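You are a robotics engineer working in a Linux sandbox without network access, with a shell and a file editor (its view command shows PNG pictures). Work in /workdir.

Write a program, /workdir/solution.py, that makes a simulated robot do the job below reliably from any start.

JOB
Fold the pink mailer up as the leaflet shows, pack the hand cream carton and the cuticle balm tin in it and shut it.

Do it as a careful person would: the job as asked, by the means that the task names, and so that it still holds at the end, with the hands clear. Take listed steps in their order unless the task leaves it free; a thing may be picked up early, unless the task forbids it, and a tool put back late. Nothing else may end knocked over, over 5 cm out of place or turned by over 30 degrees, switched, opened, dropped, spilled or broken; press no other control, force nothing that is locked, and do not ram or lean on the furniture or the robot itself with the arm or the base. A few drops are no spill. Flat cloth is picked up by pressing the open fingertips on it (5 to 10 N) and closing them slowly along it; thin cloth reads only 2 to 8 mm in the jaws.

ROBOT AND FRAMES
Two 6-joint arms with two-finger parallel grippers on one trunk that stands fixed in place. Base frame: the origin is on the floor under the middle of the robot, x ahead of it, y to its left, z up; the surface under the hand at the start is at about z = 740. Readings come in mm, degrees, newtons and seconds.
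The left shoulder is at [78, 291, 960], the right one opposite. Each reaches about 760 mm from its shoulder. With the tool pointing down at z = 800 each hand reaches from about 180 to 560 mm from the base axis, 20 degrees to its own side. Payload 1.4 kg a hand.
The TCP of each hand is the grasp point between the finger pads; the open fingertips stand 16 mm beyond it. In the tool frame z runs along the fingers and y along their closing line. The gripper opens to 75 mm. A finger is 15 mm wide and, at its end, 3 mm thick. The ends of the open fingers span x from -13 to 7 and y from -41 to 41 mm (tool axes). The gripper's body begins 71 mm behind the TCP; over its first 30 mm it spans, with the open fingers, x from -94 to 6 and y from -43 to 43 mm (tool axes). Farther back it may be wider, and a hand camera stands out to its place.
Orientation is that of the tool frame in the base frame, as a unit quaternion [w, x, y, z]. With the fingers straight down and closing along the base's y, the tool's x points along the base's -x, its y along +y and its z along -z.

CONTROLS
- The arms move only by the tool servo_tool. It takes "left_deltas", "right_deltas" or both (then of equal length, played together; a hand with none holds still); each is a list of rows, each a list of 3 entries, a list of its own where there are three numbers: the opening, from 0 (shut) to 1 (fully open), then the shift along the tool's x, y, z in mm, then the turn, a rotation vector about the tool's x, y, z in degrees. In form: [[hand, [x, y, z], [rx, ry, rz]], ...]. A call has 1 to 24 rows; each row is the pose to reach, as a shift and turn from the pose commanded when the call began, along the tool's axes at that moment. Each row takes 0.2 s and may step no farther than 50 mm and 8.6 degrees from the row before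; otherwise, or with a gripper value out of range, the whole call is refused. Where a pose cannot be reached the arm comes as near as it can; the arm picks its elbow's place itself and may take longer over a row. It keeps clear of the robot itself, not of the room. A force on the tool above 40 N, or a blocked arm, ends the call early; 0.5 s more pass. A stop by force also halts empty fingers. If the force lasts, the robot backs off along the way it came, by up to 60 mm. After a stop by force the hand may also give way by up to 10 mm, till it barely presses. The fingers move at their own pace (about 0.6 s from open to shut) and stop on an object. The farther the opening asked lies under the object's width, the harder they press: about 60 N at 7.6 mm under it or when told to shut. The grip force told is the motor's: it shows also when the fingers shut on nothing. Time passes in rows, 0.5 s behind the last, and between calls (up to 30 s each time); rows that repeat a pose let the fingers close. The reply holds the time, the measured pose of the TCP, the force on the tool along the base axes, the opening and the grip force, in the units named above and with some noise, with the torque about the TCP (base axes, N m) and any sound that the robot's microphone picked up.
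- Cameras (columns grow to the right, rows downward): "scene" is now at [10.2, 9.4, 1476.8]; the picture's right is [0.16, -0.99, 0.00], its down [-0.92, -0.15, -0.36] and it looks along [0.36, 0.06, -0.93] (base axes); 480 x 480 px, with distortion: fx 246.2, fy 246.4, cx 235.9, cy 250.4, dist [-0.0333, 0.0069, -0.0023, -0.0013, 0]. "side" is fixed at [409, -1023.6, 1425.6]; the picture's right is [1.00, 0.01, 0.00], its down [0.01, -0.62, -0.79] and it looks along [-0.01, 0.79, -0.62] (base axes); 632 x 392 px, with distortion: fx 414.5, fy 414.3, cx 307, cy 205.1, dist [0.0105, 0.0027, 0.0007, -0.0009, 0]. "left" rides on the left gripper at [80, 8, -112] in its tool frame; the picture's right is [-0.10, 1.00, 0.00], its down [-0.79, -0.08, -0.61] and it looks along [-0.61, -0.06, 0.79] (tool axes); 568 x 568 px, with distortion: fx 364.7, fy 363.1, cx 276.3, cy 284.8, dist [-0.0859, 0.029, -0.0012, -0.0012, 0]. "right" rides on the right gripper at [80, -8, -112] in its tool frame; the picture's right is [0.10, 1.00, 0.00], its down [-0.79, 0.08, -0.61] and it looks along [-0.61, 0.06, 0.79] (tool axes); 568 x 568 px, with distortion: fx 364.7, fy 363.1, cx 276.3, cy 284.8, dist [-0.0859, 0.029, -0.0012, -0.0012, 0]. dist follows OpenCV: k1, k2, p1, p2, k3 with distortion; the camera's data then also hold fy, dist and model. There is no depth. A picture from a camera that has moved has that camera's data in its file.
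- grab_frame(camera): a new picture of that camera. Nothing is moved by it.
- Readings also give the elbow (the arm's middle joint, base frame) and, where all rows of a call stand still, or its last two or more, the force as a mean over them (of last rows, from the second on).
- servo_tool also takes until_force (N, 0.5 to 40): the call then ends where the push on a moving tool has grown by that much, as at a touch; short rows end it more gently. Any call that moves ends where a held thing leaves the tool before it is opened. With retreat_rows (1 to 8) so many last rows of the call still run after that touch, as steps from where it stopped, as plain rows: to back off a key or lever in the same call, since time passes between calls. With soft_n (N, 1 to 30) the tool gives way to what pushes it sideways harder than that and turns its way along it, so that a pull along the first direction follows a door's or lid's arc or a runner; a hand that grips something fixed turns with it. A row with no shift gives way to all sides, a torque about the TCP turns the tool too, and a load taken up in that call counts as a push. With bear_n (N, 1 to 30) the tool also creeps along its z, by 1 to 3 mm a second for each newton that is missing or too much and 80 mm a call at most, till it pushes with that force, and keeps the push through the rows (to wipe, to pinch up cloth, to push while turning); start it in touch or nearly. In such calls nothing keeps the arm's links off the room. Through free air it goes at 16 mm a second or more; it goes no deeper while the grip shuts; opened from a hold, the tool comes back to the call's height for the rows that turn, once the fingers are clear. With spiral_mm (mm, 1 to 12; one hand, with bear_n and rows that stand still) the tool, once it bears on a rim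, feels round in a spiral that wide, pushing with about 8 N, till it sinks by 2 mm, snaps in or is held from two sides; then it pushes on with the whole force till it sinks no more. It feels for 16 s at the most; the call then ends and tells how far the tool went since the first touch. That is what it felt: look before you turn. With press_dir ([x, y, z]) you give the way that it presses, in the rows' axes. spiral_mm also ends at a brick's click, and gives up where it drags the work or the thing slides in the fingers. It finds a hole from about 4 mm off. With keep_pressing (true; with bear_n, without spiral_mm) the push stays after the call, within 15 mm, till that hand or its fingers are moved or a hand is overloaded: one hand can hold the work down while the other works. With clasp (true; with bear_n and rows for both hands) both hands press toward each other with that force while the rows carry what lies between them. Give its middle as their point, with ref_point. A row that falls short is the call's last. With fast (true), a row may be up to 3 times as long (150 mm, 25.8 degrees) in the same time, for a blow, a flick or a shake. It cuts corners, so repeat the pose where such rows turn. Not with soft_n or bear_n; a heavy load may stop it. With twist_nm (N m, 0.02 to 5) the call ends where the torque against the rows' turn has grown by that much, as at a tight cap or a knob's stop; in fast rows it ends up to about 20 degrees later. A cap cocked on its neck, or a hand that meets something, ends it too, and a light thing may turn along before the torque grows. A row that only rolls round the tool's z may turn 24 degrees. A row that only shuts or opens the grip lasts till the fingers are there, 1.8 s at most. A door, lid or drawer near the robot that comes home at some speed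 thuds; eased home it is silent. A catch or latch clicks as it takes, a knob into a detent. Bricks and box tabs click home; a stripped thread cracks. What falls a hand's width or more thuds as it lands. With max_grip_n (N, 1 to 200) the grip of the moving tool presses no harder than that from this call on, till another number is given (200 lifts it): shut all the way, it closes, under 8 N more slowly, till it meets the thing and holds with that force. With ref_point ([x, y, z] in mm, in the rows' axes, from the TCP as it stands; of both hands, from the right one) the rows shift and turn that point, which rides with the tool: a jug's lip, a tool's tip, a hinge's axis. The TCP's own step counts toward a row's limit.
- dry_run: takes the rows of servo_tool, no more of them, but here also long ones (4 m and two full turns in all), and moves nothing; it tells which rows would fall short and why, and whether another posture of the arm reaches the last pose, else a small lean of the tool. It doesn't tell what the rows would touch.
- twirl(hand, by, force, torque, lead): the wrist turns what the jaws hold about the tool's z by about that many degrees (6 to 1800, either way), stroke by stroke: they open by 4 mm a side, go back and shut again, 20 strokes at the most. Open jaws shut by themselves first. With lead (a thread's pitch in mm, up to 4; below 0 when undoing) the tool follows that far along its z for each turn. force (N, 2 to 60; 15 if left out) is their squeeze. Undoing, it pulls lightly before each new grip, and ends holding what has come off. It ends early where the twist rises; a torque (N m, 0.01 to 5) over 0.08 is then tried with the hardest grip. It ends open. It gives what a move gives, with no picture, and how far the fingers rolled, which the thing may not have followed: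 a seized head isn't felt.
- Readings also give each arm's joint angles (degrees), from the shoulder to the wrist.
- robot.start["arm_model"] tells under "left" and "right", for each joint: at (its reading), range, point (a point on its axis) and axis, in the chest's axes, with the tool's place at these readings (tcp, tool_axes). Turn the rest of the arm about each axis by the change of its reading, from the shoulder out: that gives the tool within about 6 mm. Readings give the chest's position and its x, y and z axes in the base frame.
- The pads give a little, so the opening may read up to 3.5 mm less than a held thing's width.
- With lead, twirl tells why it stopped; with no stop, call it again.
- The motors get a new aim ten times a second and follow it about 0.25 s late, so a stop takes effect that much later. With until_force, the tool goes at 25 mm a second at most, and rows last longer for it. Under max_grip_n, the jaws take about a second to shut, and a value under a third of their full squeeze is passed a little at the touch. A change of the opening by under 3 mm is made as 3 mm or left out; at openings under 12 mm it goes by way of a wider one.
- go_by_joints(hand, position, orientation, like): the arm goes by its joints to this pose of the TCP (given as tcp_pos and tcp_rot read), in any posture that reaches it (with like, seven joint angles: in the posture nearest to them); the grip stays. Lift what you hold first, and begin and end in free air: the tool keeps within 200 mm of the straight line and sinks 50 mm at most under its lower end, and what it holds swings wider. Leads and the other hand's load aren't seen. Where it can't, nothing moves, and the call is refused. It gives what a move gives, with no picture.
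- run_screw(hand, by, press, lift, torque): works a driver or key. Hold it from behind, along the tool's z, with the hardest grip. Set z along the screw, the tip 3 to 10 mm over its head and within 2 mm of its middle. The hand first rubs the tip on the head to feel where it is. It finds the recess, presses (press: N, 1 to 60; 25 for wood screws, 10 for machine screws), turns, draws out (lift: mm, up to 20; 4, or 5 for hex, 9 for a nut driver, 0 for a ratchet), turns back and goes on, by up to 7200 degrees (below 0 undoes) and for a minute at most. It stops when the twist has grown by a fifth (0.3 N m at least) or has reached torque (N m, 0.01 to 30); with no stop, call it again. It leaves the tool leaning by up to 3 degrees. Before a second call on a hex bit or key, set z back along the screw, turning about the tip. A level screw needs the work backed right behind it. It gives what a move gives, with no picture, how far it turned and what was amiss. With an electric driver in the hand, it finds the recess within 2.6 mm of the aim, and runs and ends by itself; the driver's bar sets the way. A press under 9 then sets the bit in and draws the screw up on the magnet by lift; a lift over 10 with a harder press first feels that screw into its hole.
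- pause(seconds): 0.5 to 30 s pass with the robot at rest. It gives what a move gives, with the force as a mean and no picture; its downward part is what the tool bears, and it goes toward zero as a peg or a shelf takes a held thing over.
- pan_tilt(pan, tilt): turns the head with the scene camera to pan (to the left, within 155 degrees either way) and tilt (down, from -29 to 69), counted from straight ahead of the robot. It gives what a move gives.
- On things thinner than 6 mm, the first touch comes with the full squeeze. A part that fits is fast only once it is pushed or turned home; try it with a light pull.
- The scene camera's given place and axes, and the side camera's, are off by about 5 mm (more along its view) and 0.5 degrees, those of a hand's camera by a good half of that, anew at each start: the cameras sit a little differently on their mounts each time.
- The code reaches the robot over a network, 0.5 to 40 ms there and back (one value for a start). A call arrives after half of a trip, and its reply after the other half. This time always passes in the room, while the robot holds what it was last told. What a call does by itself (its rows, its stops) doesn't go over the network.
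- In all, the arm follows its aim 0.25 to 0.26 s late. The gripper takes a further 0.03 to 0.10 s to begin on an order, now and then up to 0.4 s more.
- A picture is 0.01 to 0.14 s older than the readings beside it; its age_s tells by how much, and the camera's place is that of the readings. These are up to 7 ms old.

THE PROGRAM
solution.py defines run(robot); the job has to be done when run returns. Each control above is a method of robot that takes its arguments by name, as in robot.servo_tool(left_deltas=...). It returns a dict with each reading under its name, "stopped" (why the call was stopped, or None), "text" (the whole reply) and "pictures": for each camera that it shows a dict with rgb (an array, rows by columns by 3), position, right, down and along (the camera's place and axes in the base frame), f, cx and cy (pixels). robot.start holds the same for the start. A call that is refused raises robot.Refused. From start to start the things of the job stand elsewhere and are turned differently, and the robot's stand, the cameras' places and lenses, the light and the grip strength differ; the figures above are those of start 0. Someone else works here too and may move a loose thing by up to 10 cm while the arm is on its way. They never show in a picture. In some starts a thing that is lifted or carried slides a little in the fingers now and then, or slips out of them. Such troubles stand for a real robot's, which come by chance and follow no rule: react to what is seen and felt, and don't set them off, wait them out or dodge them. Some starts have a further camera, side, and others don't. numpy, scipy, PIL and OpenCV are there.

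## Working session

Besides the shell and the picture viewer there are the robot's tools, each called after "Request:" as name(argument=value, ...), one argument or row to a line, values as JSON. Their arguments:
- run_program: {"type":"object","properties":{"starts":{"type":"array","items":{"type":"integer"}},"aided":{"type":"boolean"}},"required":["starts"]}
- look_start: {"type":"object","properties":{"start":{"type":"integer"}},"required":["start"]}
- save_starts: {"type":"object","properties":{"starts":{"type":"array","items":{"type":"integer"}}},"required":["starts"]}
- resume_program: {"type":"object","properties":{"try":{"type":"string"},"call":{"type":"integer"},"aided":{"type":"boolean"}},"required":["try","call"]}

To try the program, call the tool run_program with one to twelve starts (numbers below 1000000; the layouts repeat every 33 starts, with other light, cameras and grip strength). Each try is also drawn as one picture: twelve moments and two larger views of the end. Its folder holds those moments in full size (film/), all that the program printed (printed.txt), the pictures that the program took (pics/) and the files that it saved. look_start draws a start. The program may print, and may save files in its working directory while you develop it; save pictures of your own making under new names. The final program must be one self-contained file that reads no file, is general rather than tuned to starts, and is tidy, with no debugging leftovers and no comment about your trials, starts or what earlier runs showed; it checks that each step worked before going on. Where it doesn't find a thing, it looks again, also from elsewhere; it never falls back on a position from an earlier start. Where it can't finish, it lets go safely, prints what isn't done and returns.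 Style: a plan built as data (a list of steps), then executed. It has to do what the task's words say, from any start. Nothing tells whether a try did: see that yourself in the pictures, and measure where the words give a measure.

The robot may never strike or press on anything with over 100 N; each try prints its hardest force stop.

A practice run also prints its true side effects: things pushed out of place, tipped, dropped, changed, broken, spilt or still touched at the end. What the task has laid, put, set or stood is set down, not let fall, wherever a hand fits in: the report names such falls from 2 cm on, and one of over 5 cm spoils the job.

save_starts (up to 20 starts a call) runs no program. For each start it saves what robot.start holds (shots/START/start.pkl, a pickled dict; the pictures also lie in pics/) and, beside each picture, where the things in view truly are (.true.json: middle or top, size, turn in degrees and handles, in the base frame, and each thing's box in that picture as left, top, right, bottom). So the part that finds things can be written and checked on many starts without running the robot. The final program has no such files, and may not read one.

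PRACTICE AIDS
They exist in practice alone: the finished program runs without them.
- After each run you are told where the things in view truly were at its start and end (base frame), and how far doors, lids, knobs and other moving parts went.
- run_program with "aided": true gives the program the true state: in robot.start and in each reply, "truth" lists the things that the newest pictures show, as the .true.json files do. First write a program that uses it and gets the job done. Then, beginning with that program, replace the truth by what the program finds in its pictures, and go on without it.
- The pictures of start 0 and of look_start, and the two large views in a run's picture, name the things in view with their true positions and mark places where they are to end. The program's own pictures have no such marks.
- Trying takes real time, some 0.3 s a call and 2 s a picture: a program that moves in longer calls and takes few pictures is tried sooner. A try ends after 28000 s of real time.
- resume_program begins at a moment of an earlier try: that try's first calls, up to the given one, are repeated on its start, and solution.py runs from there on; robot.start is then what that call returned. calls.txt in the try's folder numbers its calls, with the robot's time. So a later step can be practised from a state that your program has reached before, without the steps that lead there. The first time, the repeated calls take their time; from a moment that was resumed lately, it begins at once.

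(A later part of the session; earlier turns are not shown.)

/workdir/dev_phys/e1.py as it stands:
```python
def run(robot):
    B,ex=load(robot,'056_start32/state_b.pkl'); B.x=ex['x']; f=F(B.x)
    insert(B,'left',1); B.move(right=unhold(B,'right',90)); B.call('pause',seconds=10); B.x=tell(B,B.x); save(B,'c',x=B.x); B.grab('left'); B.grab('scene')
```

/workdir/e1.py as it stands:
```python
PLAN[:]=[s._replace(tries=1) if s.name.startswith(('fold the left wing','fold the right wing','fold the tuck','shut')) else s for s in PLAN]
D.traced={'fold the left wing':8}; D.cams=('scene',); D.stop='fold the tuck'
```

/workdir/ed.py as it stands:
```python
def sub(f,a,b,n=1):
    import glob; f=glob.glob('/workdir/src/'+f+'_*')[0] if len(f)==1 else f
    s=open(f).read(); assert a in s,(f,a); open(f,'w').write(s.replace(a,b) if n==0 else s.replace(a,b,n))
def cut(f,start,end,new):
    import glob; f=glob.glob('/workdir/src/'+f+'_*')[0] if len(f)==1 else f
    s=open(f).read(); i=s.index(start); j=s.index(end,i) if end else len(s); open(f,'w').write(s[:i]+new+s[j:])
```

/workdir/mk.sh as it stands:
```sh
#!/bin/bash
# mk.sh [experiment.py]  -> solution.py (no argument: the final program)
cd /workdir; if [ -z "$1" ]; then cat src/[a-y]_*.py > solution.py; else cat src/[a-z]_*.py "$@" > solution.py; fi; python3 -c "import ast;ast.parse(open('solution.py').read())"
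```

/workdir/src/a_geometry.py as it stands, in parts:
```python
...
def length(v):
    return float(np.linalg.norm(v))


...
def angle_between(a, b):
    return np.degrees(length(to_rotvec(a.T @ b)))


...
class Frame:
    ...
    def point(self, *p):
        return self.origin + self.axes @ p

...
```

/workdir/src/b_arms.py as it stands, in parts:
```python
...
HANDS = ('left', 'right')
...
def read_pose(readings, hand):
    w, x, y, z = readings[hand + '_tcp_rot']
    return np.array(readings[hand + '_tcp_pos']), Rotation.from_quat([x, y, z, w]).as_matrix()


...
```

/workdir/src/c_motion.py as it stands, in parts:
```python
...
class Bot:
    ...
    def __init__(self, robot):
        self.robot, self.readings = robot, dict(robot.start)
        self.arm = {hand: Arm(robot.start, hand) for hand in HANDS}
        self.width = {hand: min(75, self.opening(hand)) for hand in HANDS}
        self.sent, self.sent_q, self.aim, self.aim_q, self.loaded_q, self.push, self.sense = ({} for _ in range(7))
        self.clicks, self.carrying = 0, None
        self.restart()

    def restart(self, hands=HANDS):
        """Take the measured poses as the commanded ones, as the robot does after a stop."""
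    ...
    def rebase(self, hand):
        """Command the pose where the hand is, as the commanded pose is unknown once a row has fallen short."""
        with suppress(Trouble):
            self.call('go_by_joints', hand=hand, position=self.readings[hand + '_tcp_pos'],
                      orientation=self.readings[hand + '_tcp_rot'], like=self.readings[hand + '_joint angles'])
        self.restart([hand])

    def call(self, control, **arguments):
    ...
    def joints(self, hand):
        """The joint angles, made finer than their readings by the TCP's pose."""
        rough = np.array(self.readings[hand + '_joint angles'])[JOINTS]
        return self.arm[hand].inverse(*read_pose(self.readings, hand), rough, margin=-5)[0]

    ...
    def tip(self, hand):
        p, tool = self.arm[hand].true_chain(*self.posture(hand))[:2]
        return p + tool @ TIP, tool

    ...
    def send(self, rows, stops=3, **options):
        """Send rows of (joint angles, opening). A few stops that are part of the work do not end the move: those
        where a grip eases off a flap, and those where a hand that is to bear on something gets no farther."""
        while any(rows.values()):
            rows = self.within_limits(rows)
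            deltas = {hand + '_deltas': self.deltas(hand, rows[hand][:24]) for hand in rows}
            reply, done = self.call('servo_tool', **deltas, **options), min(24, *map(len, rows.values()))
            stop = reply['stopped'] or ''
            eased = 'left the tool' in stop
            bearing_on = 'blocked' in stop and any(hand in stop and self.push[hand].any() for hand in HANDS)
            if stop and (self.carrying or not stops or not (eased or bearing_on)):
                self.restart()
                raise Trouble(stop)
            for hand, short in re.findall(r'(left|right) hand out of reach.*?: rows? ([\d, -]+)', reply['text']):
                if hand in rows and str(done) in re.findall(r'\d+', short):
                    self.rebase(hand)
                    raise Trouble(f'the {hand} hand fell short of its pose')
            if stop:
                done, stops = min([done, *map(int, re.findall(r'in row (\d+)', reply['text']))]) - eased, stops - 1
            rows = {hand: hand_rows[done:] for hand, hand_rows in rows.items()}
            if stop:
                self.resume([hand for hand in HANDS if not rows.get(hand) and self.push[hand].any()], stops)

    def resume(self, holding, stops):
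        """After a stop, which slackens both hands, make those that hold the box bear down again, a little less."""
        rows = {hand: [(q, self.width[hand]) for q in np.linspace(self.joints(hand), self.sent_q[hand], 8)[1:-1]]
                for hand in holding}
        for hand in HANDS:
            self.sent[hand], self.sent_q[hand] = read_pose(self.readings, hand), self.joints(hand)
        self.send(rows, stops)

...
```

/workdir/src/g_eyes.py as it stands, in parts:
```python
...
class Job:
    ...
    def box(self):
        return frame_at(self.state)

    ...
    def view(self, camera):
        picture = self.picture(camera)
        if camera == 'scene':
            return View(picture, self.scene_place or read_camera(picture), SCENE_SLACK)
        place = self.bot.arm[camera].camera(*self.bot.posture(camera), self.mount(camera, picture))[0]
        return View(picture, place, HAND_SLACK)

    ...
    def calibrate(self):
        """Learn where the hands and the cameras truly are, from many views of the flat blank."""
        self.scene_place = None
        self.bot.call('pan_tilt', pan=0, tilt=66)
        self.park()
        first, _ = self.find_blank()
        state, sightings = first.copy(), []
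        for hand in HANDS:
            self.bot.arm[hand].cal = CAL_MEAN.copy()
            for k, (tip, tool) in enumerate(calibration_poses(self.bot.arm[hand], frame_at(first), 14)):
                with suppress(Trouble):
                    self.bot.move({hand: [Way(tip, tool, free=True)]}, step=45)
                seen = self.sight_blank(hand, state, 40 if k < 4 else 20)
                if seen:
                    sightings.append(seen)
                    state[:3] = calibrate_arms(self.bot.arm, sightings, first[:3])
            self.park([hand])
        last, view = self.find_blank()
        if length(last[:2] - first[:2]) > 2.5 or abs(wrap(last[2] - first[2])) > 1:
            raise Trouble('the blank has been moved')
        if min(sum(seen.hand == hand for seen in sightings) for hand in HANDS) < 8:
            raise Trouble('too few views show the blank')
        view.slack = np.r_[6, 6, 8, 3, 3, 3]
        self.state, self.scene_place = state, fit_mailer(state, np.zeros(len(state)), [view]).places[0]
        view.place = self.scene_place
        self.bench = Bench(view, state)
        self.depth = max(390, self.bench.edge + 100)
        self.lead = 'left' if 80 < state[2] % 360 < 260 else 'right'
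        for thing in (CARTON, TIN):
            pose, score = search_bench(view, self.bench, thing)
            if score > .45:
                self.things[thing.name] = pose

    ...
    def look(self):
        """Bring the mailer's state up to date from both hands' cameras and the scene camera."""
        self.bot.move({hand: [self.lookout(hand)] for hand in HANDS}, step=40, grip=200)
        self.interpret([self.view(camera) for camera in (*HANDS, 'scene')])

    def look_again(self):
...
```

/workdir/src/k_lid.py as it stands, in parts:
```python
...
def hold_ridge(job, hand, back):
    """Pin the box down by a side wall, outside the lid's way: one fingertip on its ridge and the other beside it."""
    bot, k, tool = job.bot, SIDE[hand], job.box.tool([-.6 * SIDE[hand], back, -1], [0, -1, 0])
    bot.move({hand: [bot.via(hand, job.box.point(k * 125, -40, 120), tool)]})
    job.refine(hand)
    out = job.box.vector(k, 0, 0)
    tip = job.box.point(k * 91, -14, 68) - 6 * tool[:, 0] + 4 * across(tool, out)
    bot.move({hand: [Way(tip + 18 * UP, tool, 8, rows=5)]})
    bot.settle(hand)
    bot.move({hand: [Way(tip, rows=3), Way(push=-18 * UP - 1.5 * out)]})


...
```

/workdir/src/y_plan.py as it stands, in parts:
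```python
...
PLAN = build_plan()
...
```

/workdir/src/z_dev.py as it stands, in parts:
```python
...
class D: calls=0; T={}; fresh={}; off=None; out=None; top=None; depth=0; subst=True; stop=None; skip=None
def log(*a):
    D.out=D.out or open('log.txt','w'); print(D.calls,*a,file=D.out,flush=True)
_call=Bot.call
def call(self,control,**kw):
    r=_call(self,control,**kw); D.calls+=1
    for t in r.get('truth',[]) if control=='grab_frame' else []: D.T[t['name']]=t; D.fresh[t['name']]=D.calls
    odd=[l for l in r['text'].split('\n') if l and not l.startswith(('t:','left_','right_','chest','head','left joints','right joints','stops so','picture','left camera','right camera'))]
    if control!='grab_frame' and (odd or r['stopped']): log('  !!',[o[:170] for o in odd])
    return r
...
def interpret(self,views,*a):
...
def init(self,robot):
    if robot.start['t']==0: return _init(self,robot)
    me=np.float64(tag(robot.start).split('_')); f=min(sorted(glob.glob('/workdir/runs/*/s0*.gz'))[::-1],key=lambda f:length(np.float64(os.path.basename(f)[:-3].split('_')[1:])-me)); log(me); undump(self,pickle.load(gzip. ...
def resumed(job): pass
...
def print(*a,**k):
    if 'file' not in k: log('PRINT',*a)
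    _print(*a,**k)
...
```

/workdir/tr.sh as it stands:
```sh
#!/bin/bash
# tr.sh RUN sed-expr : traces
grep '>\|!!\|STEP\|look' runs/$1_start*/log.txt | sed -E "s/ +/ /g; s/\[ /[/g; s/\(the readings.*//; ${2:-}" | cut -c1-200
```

```bash
cd /workdir && python3 - <<'E'
exec(open('ed.py').read())
cut('c','        self.restart()\n\n    def restart','    def call(','''        for hand in HANDS:
            self.sent[hand], self.sent_q[hand] = read_pose(self.readings, hand), self.joints(hand)
            self.take_over(hand)

    def take_over(self, hand):
        """Plan on from where the hand is."""
        self.aim_q[hand] = self.loaded_q[hand] = self.joints(hand)
        self.aim[hand], self.push[hand], self.sense[hand] = self.tip(hand), np.zeros(6), np.zeros(6)

    def rebase(self, hand):
        """Command the pose where the hand is. Rows count from the commanded pose, which a stop leaves unknown."""
        self.sent[hand], self.sent_q[hand] = read_pose(self.readings, hand), self.joints(hand)
        with suppress(Trouble):
            self.call('go_by_joints', hand=hand, position=self.readings[hand + '_tcp_pos'],
                      orientation=self.readings[hand + '_tcp_rot'], like=self.readings[hand + '_joint angles'])

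    def restart(self, hands=HANDS):
        for hand in hands:
            self.rebase(hand)
            self.take_over(hand)

''')
sub('c',"                    self.rebase(hand)\n                    raise","                    self.restart([hand])\n                    raise")
sub('c',"""        rows = {hand: [(q, self.width[hand]) for q in np.linspace(self.joints(hand), self.sent_q[hand], 8)[1:-1]]
                for hand in holding}
        for hand in HANDS:
            self.sent[hand], self.sent_q[hand] = read_pose(self.readings, hand), self.joints(hand)
""","""        rows = {hand: [(q, self.width[hand]) for q in np.linspace(self.joints(hand), self.sent_q[hand], 8)[1:-1]]
                for hand in holding}
        for hand in HANDS:
            self.rebase(hand)
""")
sub('g',"""        self.interpret([self.view(camera) for camera in (*HANDS, 'scene')])
""","""        views = [self.view(camera) for camera in (*HANDS, 'scene')]
        self.bot.restart()
        self.interpret(views)
""")
sub('src/z_dev.py',"    r=_call(self,control,**kw); D.calls+=1\n","""    before={h:read_pose(self.readings,h) for h in HANDS}
    try: r=_call(self,control,**kw)
    except Trouble as e: log('  !! REFUSED',e); raise
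    finally: D.calls+=1
    for h in HANDS:
        if h+'_deltas' in kw and (self.push[h].any() or r['stopped']) and length(self.sent[h][0]-before[h][0])>45:
            now=read_pose(self.readings,h); print(D.calls,h,'B' if 'blocked' in (r['stopped'] or '') else 'S' if r['stopped'] else '-','rows',len(kw[h+'_deltas']),'cmd %.0f'%length(kw[h+'_deltas'][-1][1]),'moved %.0f'%length(now[0]-before[h][0]),'lag %.0f %.0f'%(length(self.sent[h][0]-now[0]),angle_between(self.sent[h][1],now[1])),'F %.0f'%length(r[h+'_wrist_force']),self.sent_q[h]-self.joints(h),file=open('push.txt','a'))
    if control=='go_by_joints' and length(read_pose(self.readings,kw['hand'])[0]-kw['position'])>3: log('  !! rebase moved',kw['hand'],read_pose(self.readings,kw['hand'])[0]-kw['position'])
""")
sub('src/z_dev.py',"self.bot.readings.update(robot.start); resumed(self)","self.bot.readings.update(robot.start); self.bot.restart(); resumed(self)")
E
grep -n "go_by_joints" fk.py | cut -c1-200; ./mk.sh e1.py
```

```text
(no output)
```

Request:
resume_program(
  try="runs/075_start28",
  call=510,
  aided=true,
)

```text
start 28: the program ran to its end; ended at 1084 s after 79 calls; force stops 0; side effects: none; picture: runs/077_start28/film.png
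truly, at the start (base frame, mm): pink mailer middle [454.0, 17.0, 741.0], turned -60.0 degrees; hand cream carton middle [680.0, 358.0, 750.0], turned -60.0 degrees; pink mailer inside top [458.0, 19.0, 743.0], turned -60.0 degrees; cuticle balm tin middle [566.0, -309.0, 749.0], turned -163.0 degrees; pink mailer front wall middle [378.0, -27.0, 741.0], turned to 0.0 degrees (shut 90.0, open 0.0); pink mailer right front ear middle [437.0, -126.0, 741.0], turned to -0.0 degrees (shut 90.0, open 0.0); pink mailer left front ear middle [322.0, 73.0, 741.0], turned to -0.0 degrees (shut 90.0, open 0.0); pink mailer right outer wall middle [517.0, -91.0, 741.0], turned to -0.0 degrees (shut 90.0, open 0.0); pink mailer right wall top middle [534.0, -121.0, 741.0], turned to 0.0 degrees (shut 90.0, open 0.0); pink mailer left outer wall middle [392.0, 125.0, 741.0], turned to -0.0 degrees (shut 90.0, open 0.0); pink mailer left inner wall middle [357.0, 185.0, 741.0], turned to 0.0 degrees (shut 90.0, open 0.0); pink mailer right inner wall middle [551.0, -151.0, 741.0], turned to 0.0 degrees (shut 90.0, open 0.0); pink mailer left wall top middle [374.0, 156.0, 741.0], turned to 0.0 degrees (shut 90.0, open 0.0); pink mailer back wall middle [530.0, 61.0, 741.0], turned to -0.0 degrees (shut 90.0, open 0.0); pink mailer right back ear middle [587.0, -39.0, 741.0], turned to 0.0 degrees (shut 90.0, open 0.0); pink mailer left back ear middle [472.0, 160.0, 741.0], turned to 0.0 degrees (shut 90.0, open 0.0)
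truly, at the end (base frame, mm): pink mailer middle [445.0, 8.0, 741.0], turned -93.0 degrees; hand cream carton middle [447.0, 43.0, 753.0], turned -3.0 degrees; pink mailer inside top [449.0, 8.0, 743.0], turned -93.0 degrees; cuticle balm tin middle [451.0, -18.0, 752.0], turned -163.0 degrees; pink mailer right lid wing middle [478.0, -73.0, 861.0], turned to 96.7 degrees (shut 90.0, open 0.0); pink mailer right wall top middle [441.0, -82.0, 805.0], turned to 79.5 degrees (shut 90.0, open 0.0); pink mailer left lid wing middle [485.0, 86.0, 861.0], turned to 97.0 degrees (shut 90.0, open 0.0); pink mailer left wall top middle [449.0, 98.0, 805.0], turned to 90.0 degrees (shut 90.0, open 0.0); pink mailer right outer wall middle [441.0, -85.0, 773.0], turned to 89.6 degrees (shut 90.0, open 0.0); pink mailer right inner wall middle [441.0, -78.0, 775.0], turned to 99.7 degrees (shut 90.0, open 0.0); pink mailer left outer wall middle [450.0, 102.0, 773.0], turned to 89.6 degrees (shut 90.0, open 0.0); pink mailer right back ear middle [473.0, -83.0, 772.0], turned to 89.5 degrees (shut 90.0, open 0.0); pink mailer left inner wall middle [449.0, 95.0, 774.0], turned to 89.4 degrees (shut 90.0, open 0.0); pink mailer tuck flap middle [497.0, 6.0, 940.0], turned to 22.1 degrees (shut 90.0, open 0.0); pink mailer left back ear middle [481.0, 97.0, 772.0], turned to 89.5 degrees (shut 90.0, open 0.0); pink mailer lid middle [504.0, 6.0, 859.0], turned to -1.3 degrees (shut 90.0, open 0.0)
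truly, parts that move: pink mailer front wall turns from 90 (shut) to 0 (open) degrees: 0 at the start, 0 to 89.5 on the way, 89.5 at the end; pink mailer right front ear turns from 90 (shut) to 0 (open) degrees: -0 at the start, -0 to 90 on the way, 89.5 at the end; pink mailer left front ear turns from 90 (shut) to 0 (open) degrees: -0 at the start, -0 to 90 on the way, 89.5 at the end; pink mailer right outer wall turns from 90 (shut) to 0 (open) degrees: -0 at the start, -0 to 90.4 on the way, 89.6 at the end; pink mailer right wall top turns from 90 (shut) to 0 (open) degrees: 0 at the start, 0 to 80.2 on the way, 79.5 at the end; pink mailer left outer wall turns from 90 (shut) to 0 (open) degrees: -0 at the start, -0 to 90.4 on the way, 89.6 at the end; pink mailer left inner wall turns from 90 (shut) to 0 (open) degrees: 0 at the start, 0 to 89.4 on the way, 89.4 at the end; pink mailer right inner wall turns from 90 (shut) to 0 (open) degrees: 0 at the start, 0 to 99.7 on the way, 99.7 at the end
```

```bash
cd /workdir && ./tr.sh 077 's/(LFE|LBE|LO|LT|LI|RFE|RBE|RO|RT|RI|front|back)[=~][0-9]+(\([-+0-9]+\))? ?//g'; cat runs/077_start28/push.txt; sed -n 511,516p runs/077_start28/calls.txt
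```

```text
512 STEP fold the left wing t=982
514 > [429.5 2.4 266.3] tuck=23 | r[181 -46 153] d[0.9 0.4 -1.2] w75
516 > [429.5 2.4 266.3] tuck=23 | r[127 -41 118] d[0.4 2 4.4] w75
519 > [429.5 2.4 266.3] tuck=23 | r[98 -9 86] d[4 -4.6 0.6] w8
521 > [429.5 2.4 266.3] tuck=23 | r[95 -5 87] d[3.5 -1.3 1.2] w8
523 > [429.5 2.4 266.3] tuck=23 | r[95 -5 88] d[0.7 2.5 -2.8] w8
525 > [429.5 2.4 266.3] tuck=23 | r[96 -9 85] d[0.9 1.4 -4.1] w8
527 > [429.5 2.4 266.3] tuck=23 | r[95 -6 87] d[2.1 -3.8 -8.3] w8
529 > [429.5 2.4 266.3] tuck=23 | r[99 -13 64] d[-55.8 89.6 84.5] w7
531 > [429.5 2.4 266.3] | l[-122 53 130] d[4 1.4 6.7] w44 r[99 -14 62] d[-55.4 88.2 82.5] w8
533 > [429.5 2.4 266.3] | l[-104 56 116] d[-0.4 0.7 -4.1] w14 r[99 -14 62] d[-55.4 88.2 82.5] w8
535 > [429.5 2.4 266.3] LW=50 | l[-96 40 117] d[-0.3 -1.6 -6.6] w2 r[99 -14 62] d[-55.4 88.1 82.4] w8
537 > [429.5 2.4 266.3] LW=60 | l[-90 37 120] d[1.4 -1.6 -4.1] w2 r[100 -14 62] d[-54.9 88.1 82.3] w8
539 > [429.5 2.4 266.3] LW=29 | l[-146 -5 160] d[0.1 3.3 -1.3] w50 r[99 -15 62] d[-55.2 87.9 82.4] w8
541 > [429.5 2.4 266.3] LW=29 | l[-161 13 129] d[-1 -0.5 0 ] w20 r[99 -15 62] d[-55.3 87.9 82.4] w8
543 > [429.5 2.4 266.3] LW=29 | l[-128 62 111] d[-0.9 -1.1 -7.6] w0 r[99 -15 62] d[-55.3 87.9 82.4] w8
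545 > [429.5 2.4 266.3] LW=106 | l[-74 19 116] d[-6.2 2 -8.8] w0 r[99 -15 62] d[-55.2 87.8 82.3] w8
547 > [429.5 2.4 266.3] lid=-5 tuck=22 LW=163 | l[-42 45 119] d[-1.2 -12.4 -7.5] w0 r[99 -15 62] d[-55.2 87.8 82.3] w8
550 > [430.5 2.4 266.3] LW=97 | l[-117 15 115] d[0.6 -1.3 1.8] w0 r[99 -16 62] d[-55.3 87.7 82.3] w8
552 > [430.5 2.4 266.3] LW=97 | l[-165 -37 143] d[-0.9 2.9 -2.6] w25 r[99 -16 62] d[-55.4 87.7 82.3] w8
554 > [430.5 2.4 266.3] tuck=22 LW=97 | l[-190 -77 189] d[0.8 4.2 -0.9] w65 r[99 -16 62] d[-55.4 87.7 82.2] w8
556 > [430.5 2.4 266.3] tuck=22 LW=97 | r[99 -16 62] d[-55.4 87.6 82.2] w8
558 > [430.5 2.4 266.3] tuck=22 LW=97 | r[133 -43 122] d[2 0.9 -1.3] w8
560 > [430.5 2.4 266.3] tuck=22 LW=97 | r[208 -48 167] d[1.1 -1.9 -8.3] w47
562 > [430.5 2.4 266.3] tuck=22 LW=97 |
567 look 1.1s [430.5 2.4 266.3] err[-1.3 -0.6 -0.2] tuck=22 LW=97 
567 STEP fold the right wing t=1036
589 look 1.1s [430.5 2.4 266.3] err[-1.1 -0.3 0.3] tuck=22 LW=97 RW=97 
528 right - rows 7 cmd 158 moved 25 lag 129 24 F 19 [ 0.3  5.9  4.  14.6  3.9 -2.8]
544 left - rows 8 cmd 80 moved 74 lag 11 2 F 4 [ 0.6 -1.2  0.7 -1.2 -0.8  0.7]
546 left - rows 5 cmd 49 moved 43 lag 14 2 F 5 [-0.1  0.6 -1.2 -1.8  0.7  0.5]
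574 left - rows 7 cmd 137 moved 25 lag 116 22 F 17 [ 0.3  5.6  4.  12.1  4.5 -2.6]
579 right - rows 13 cmd 98 moved 93 lag 16 3 F 5 [ 0.2  0.8 -1.7 -1.6  1.   0.7]
511 981.3 s go_by_joints
512 982.0 s go_by_joints
513 984.2 s servo_tool
514 984.2 s grab_frame
515 986.0 s servo_tool
516 986.0 s grab_frame
```

```bash
cd /workdir && python3 - <<'E'
exec(open('ed.py').read())
sub('k',"job.box.point(k * 91, -14, 68)","job.box.point(k * 89, -12, 67)")
E
cat > e1.py <<'E'
PLAN[:]=[s._replace(tries=1) if s.name.startswith(('fold the left wing','fold the right wing','fold the tuck','shut')) else s for s in PLAN]
D.traced={'fold the tuck':7,'shut':6}; D.cams=('side','scene')
E
./mk.sh e1.py; ls shots/28/pics
```

```text
000_left.json
000_left.png
000_left.true.json
000_right.json
000_right.png
000_right.true.json
000_scene.json
000_scene.png
000_scene.true.json
000_side.json
000_side.png
000_side.true.json
```

Request:
resume_program(
  try="runs/077_start28",
  call=589,
  aided=true,
)

```text
start 28: the program ran to its end; ended at 1208 s after 188 calls; force stops 0; side effects: none; picture: runs/078_start28/film.png
truly, at the start (base frame, mm): pink mailer middle [454.0, 17.0, 741.0], turned -60.0 degrees; hand cream carton middle [680.0, 358.0, 750.0], turned -60.0 degrees; pink mailer inside top [458.0, 19.0, 743.0], turned -60.0 degrees; cuticle balm tin middle [566.0, -309.0, 749.0], turned -163.0 degrees; pink mailer front wall middle [378.0, -27.0, 741.0], turned to 0.0 degrees (shut 90.0, open 0.0); pink mailer right front ear middle [437.0, -126.0, 741.0], turned to -0.0 degrees (shut 90.0, open 0.0); pink mailer left front ear middle [322.0, 73.0, 741.0], turned to -0.0 degrees (shut 90.0, open 0.0); pink mailer right outer wall middle [517.0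, -91.0, 741.0], turned to -0.0 degrees (shut 90.0, open 0.0); pink mailer right wall top middle [534.0, -121.0, 741.0], turned to 0.0 degrees (shut 90.0, open 0.0); pink mailer left outer wall middle [392.0, 125.0, 741.0], turned to -0.0 degrees (shut 90.0, open 0.0); pink mailer left inner wall middle [357.0, 185.0, 741.0], turned to 0.0 degrees (shut 90.0, open 0.0); pink mailer right inner wall middle [551.0, -151.0, 741.0], turned to 0.0 degrees (shut 90.0, open 0.0); pink mailer left wall top middle [374.0, 156.0, 741.0], turned to 0.0 degrees (shut 90.0, open 0.0); pink mailer back wall middle [530.0, 61.0, 741.0], turned to -0.0 degrees (shut 90.0, open 0.0); pink mailer right back ear middle [587.0, -39.0, 741.0], turned to 0.0 degrees (shut 90.0, open 0.0); pink mailer left back ear middle [472.0, 160.0, 741.0], turned to 0.0 degrees (shut 90.0, open 0.0)
truly, at the end (base frame, mm): pink mailer middle [401.0, 19.0, 741.0], turned -85.0 degrees; hand cream carton middle [399.0, 55.0, 753.0], turned 5.0 degrees; pink mailer inside top [405.0, 19.0, 743.0], turned -85.0 degrees; cuticle balm tin middle [413.0, -5.0, 752.0], turned -156.0 degrees
truly, parts that move: pink mailer front wall turns from 90 (shut) to 0 (open) degrees: 0 at the start, 0 to 89.7 on the way, 89.7 at the end; pink mailer right front ear turns from 90 (shut) to 0 (open) degrees: -0 at the start, -0 to 90 on the way, 89.5 at the end; pink mailer left front ear turns from 90 (shut) to 0 (open) degrees: -0 at the start, -0 to -0 on the way, -0 at the end; pink mailer right outer wall turns from 90 (shut) to 0 (open) degrees: -0 at the start, -0 to 90.4 on the way, 89.6 at the end; pink mailer right wall top turns from 90 (shut) to 0 (open) degrees: 0 at the start, 0 to 88.5 on the way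, 88.3 at the end; pink mailer left outer wall turns from 90 (shut) to 0 (open) degrees: -0 at the start, -0 to 90.4 on the way, 89.6 at the end; pink mailer left inner wall turns from 90 (shut) to 0 (open) degrees: 0 at the start, 0 to 90.2 on the way, 90.2 at the end; pink mailer right inner wall turns from 90 (shut) to 0 (open) degrees: 0 at the start, 0 to 100.1 on the way, 91.1 at the end
Stopped: could not shut the lid. Not done: shut the lid.
```

```bash
cd /workdir && cat > trl.sh <<'E'
./tr.sh $1 's/(LFE|LBE|LO|LT|LI|RFE|RBE|RO|RT|RI|front|back)[=~][0-9]+(\([-+0-9]+\))? ?//g; s/ r\[[^]]*\] d\[[^]]*\] w[78]$//'
E
chmod +x trl.sh; ./trl.sh 078; cat runs/078_start28/push.txt
```

```text
591 STEP fold the tuck flap t=1086
594 > [430.5 2.4 266.3] tuck=22 LW=97 RW=97 | r[184 -51 161] d[0.7 1.8 6 ] w75
597 > [430.5 2.4 266.3] tuck=22 LW=97 RW=97 | r[126 -40 119] d[0.5 3 6.3] w75
601 > [430.5 2.4 266.3] tuck=22 LW=97 RW=97 |
604 > [430.5 2.4 266.3] tuck=22 LW=97 RW=97 |
607 > [430.5 2.4 266.3] tuck=22 LW=97 RW=97 |
610 > [430.5 2.4 266.3] tuck=22 LW=97 RW=97 |
613 > [430.5 2.4 266.3] tuck=22 LW=97 RW=97 |
616 > [430.5 3.4 266.3] tuck=22 LW=97 RW=97 | r[94 -9 66] d[-49.4 65.5 74.6] w6
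619 > [430.5 3.4 266.3] tuck=22 LW=97 RW=97 | r[94 -9 66] d[-49.6 65.6 74.8] w6
622 > [430.5 3.4 266.3] tuck=22 LW=97 RW=97 | r[94 -9 66] d[-49.7 65.6 74.8] w6
625 > [430.5 3.4 266.3] tuck=25 LW=97 RW=97 | r[94 -9 66] d[-49.7 65.5 74.7] w6
628 > [430.5 3.4 267.3] tuck=57 LW=97 RW=97 | r[96 -10 65] d[-46.7 65.8 74.2] w6
631 > [429.5 2.4 267.3] tuck=81 LW=97 RW=97 | l[-9 28 183] d[2.2 2 10.4] w2 r[95 -9 65] d[-46.8 65.8 74.2] w6
634 > [429.5 2.4 267.3] tuck=81 LW=97 RW=97 | l[-9 28 183] d[1.9 1.9 10.2] w2 r[95 -9 65] d[-46.8 65.8 74.2] w6
637 > [429.5 2.4 267.3] tuck=81 LW=97 RW=97 | l[-10 28 183] d[1.8 1.9 10.1] w2 r[95 -9 65] d[-46.8 65.8 74.2] w6
640 > [429.5 3.4 267.3] lid=4 tuck=76 LW=97 RW=97 | l[-6 17 168] d[9.4 9.2 38.6] w25 r[96 -10 65] d[-46.8 65.5 73.3] w6
643 > [429.5 3.4 267.3] lid=6 tuck=112 LW=97 RW=97 | l[-7 7 148] d[15.8 19.4 37.7] w36 r[96 -10 65] d[-46.9 65.5 73.2] w6
647 > [429.5 3.4 267.3] tuck=66 LW=97 RW=97 | r[96 -11 64] d[-46.6 64.6 72.6] w6
650 > [429.5 3.4 267.3] tuck=66 LW=97 RW=97 | r[96 -11 64] d[-46.7 64.5 72.6] w6
653 > [429.5 3.4 267.3] tuck=66 LW=97 RW=97 | r[96 -11 64] d[-46.7 64.5 72.6] w6
656 > [429.5 3.4 267.3] tuck=66 LW=97 RW=97 |
659 > [429.5 3.4 267.3] tuck=66 LW=97 RW=97 | r[188 -45 166] d[-0.6 -1.8 -7.8] w44
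662 > [429.5 3.4 267.3] tuck=66 LW=97 RW=97 |
667 look 1.6s [429.5 3.4 267.3] err[-0.7 -0.2 0. ] tuck=66 LW=97 RW=97(+3) 
667 STEP shut the lid t=1135
670 > [429.5 3.4 267.3] tuck=66 LW=97 RW=97 | r[186 -53 163] d[-0.5 0.7 4.9] w75
673 > [429.5 3.4 267.3] tuck=66 LW=97 RW=97 | r[134 -41 125] d[-0 3.8 5.5] w75
676 > [429.5 3.4 267.3] tuck=66 LW=97 RW=97 | r[125 -41 119] d[-0.4 2.4 5.8] w75
680 > [429.5 3.4 267.3] tuck=66 LW=97 RW=97 |
683 > [429.5 3.4 267.3] tuck=66 LW=97 RW=97 |
686 > [429.5 3.4 267.3] tuck=66 LW=97 RW=97 |
689 > [429.5 3.4 267.3] tuck=66 LW=97 RW=97 |
692 > [429.5 3.4 267.3] tuck=66 LW=97 RW=97 |
695 > [429.5 3.4 267.3] tuck=66 LW=97 RW=97 |
698 > [429.5 3.4 267.3] tuck=66 LW=97 RW=97 |
701 > [429.5 3.4 267.3] tuck=66 LW=97 RW=97 |
704 > [429.5 3.4 267.3] tuck=66 LW=97 RW=97 | l[22 32 166] d[3.2 -1.4 9.4] w72
707 > [429.5 3.4 267.3] tuck=66 LW=97 RW=97 | l[19 30 145] d[0.5 -0.5 8.6] w72
710 > [429.5 3.4 267.3] tuck=66 LW=97 RW=97 | l[20 32 146] d[0.4 -0.6 8.3] w72
713 > [421.5 6.5 271.3] lid=25 tuck=68 LW=97 RW=97 | l[17 -17 131] d[2.7 30.9 11.4] w68 r[98 -11 62] d[-46 62.7 69.9] w9
716 > [419.5 6.5 272.3] lid=12 tuck=83 LW=97 RW=97 | l[18 2 136] d[1.3 50.2 32.3] w60 r[98 -11 62] d[-46 62.2 69.7] w10
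719 > [418.5 5.5 272.3] lid=22 tuck=91 LW=97 RW=97 | l[27 -2 131] d[8.8 19.7 23.6] w56 r[102 -10 61] d[-41 62.4 69 ] w9
722 > [417.5 5.6 273.3] lid=29 tuck=99 LW=97 RW=97 | l[22 -3 123] d[8.4 11.6 19.9] w56 r[101 -11 61] d[-42 62.1 69.2] w9
725 > [415.5 3.6 274.3] lid=43 tuck=101 LW=97 RW=97 | l[18 -10 106] d[6.7 11.2 34.4] w56 r[98 -11 61] d[-42.5 62.3 69.2] w10
728 > [415.5 3.6 275.3] lid=35 tuck=98 LW=97 RW=97 | l[19 -2 118] d[1.7 12.6 28.6] w56 r[99 -12 61] d[-41.9 62.5 69.1] w9
731 > [416.5 3.6 274.3] lid=24 tuck=90 LW=97 RW=97 | l[20 2 124] d[8.1 47.9 54.9] w56 r[97 -11 61] d[-43.8 62.5 68.9] w9
734 > [416.5 3.6 274.3] lid=33 tuck=91 LW=97 RW=96 | l[22 -8 85] d[35.3 81.4 75.6] w64 r[97 -11 61] d[-43.8 62.4 68.8] w9
736 !! ['stopped in row 6 (left hand): the held thing left the tool; the commanded pose is now the measured one']
741 > [394.6 13.9 277.3] lid=24 tuck=58 LW=97 RW=96 | l[21 -10 130] d[-0.7 1.3 0.2] w62 r[102 -5 63] d[-41.2 43.2 60.5] w9
744 > [394.6 13.9 277.3] lid=28 tuck=57 LW=97 RW=96 | l[23 -17 131] d[-5.8 11.1 -5.3] w62 r[102 -5 63] d[-41.2 43 60.5] w9
747 > [393.6 12.9 277.3] lid=28 tuck=57 LW=97 RW=96 | l[22 -16 131] d[-5.2 10.6 -5.4] w62
750 > [392.6 12.9 277.3] lid=27 tuck=57 LW=97 RW=96 | l[23 -15 131] d[-4.8 10.3 -5.4] w62
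754 > [386.6 14. 274.3] lid=15 tuck=57 LW=97 RW=96 | l[-100 12 163] d[-1.4 4.5 -0.5] w68 r[189 -22 161] d[0.6 -1.6 -7.6] w39
757 > [386.6 14. 274.3] lid=15 tuck=57 LW=97 RW=96 |
760 > [386.6 14. 274.3] lid=15 tuck=57 LW=97 RW=96 |
765 look 1.5s the mailer is not seen as expected [386.6 14. 274.3] err[43.1 -10.6 -6.9] lid=15(+75) tuck=57(+33) LW=97 RW=96(+3) 
768 > [386.6 14. 274.3] lid=15 tuck=57 LW=97 RW=96 |
771 > [386.6 14. 274.3] lid=15 tuck=57 LW=97 RW=96 |
774 > [386.6 14. 274.3] LW=97 |
777 > [386.6 14. 274.3] |
614 right - rows 7 cmd 131 moved 19 lag 106 19 F 21 [ 0.4  6.1  3.9  8.6  7.5 -2.6]
638 left - rows 5 cmd 43 moved 16 lag 39 8 F 4 [-0.3  1.5  0.7  5.9 -0.8  1.6]
641 left - rows 6 cmd 21 moved 17 lag 43 8 F 5 [-0.6  1.4  1.2  5.8 -2.4  1.7]
693 right - rows 6 cmd 88 moved 17 lag 81 14 F 17 [ 0.3  4.9  3.3  5.4  5.5 -1.8]
696 right - rows 1 cmd 24 moved 2 lag 102 18 F 21 [ 0.6  5.9  4.3  7.4  7.5 -2.3]
711 left - rows 6 cmd 88 moved 59 lag 31 7 F 8 [ 0.9  0.2  1.   4.3 -2.8  1.5]
723 left - rows 6 cmd 35 moved 24 lag 35 6 F 11 [-0.3  2.7  0.8  2.  -2.9  1.4]
729 left - rows 6 cmd 30 moved 12 lag 70 14 F 12 [ 0.5  3.9  2.   5.7 -6.8 -1.2]
732 left - rows 6 cmd 75 moved 40 lag 111 20 F 13 [ 1.2  4.6  4.1 10.  -6.   2.4]
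736 left S rows 6 cmd 134 moved 51 lag 19 4 F 1 [ 0.9 -1.4 -0.2  2.2 -3.2  0.5]
739 right - rows 6 cmd 87 moved 7 lag 81 15 F 16 [ 0.4  4.4  3.6  4.9  8.4 -2.2]
```

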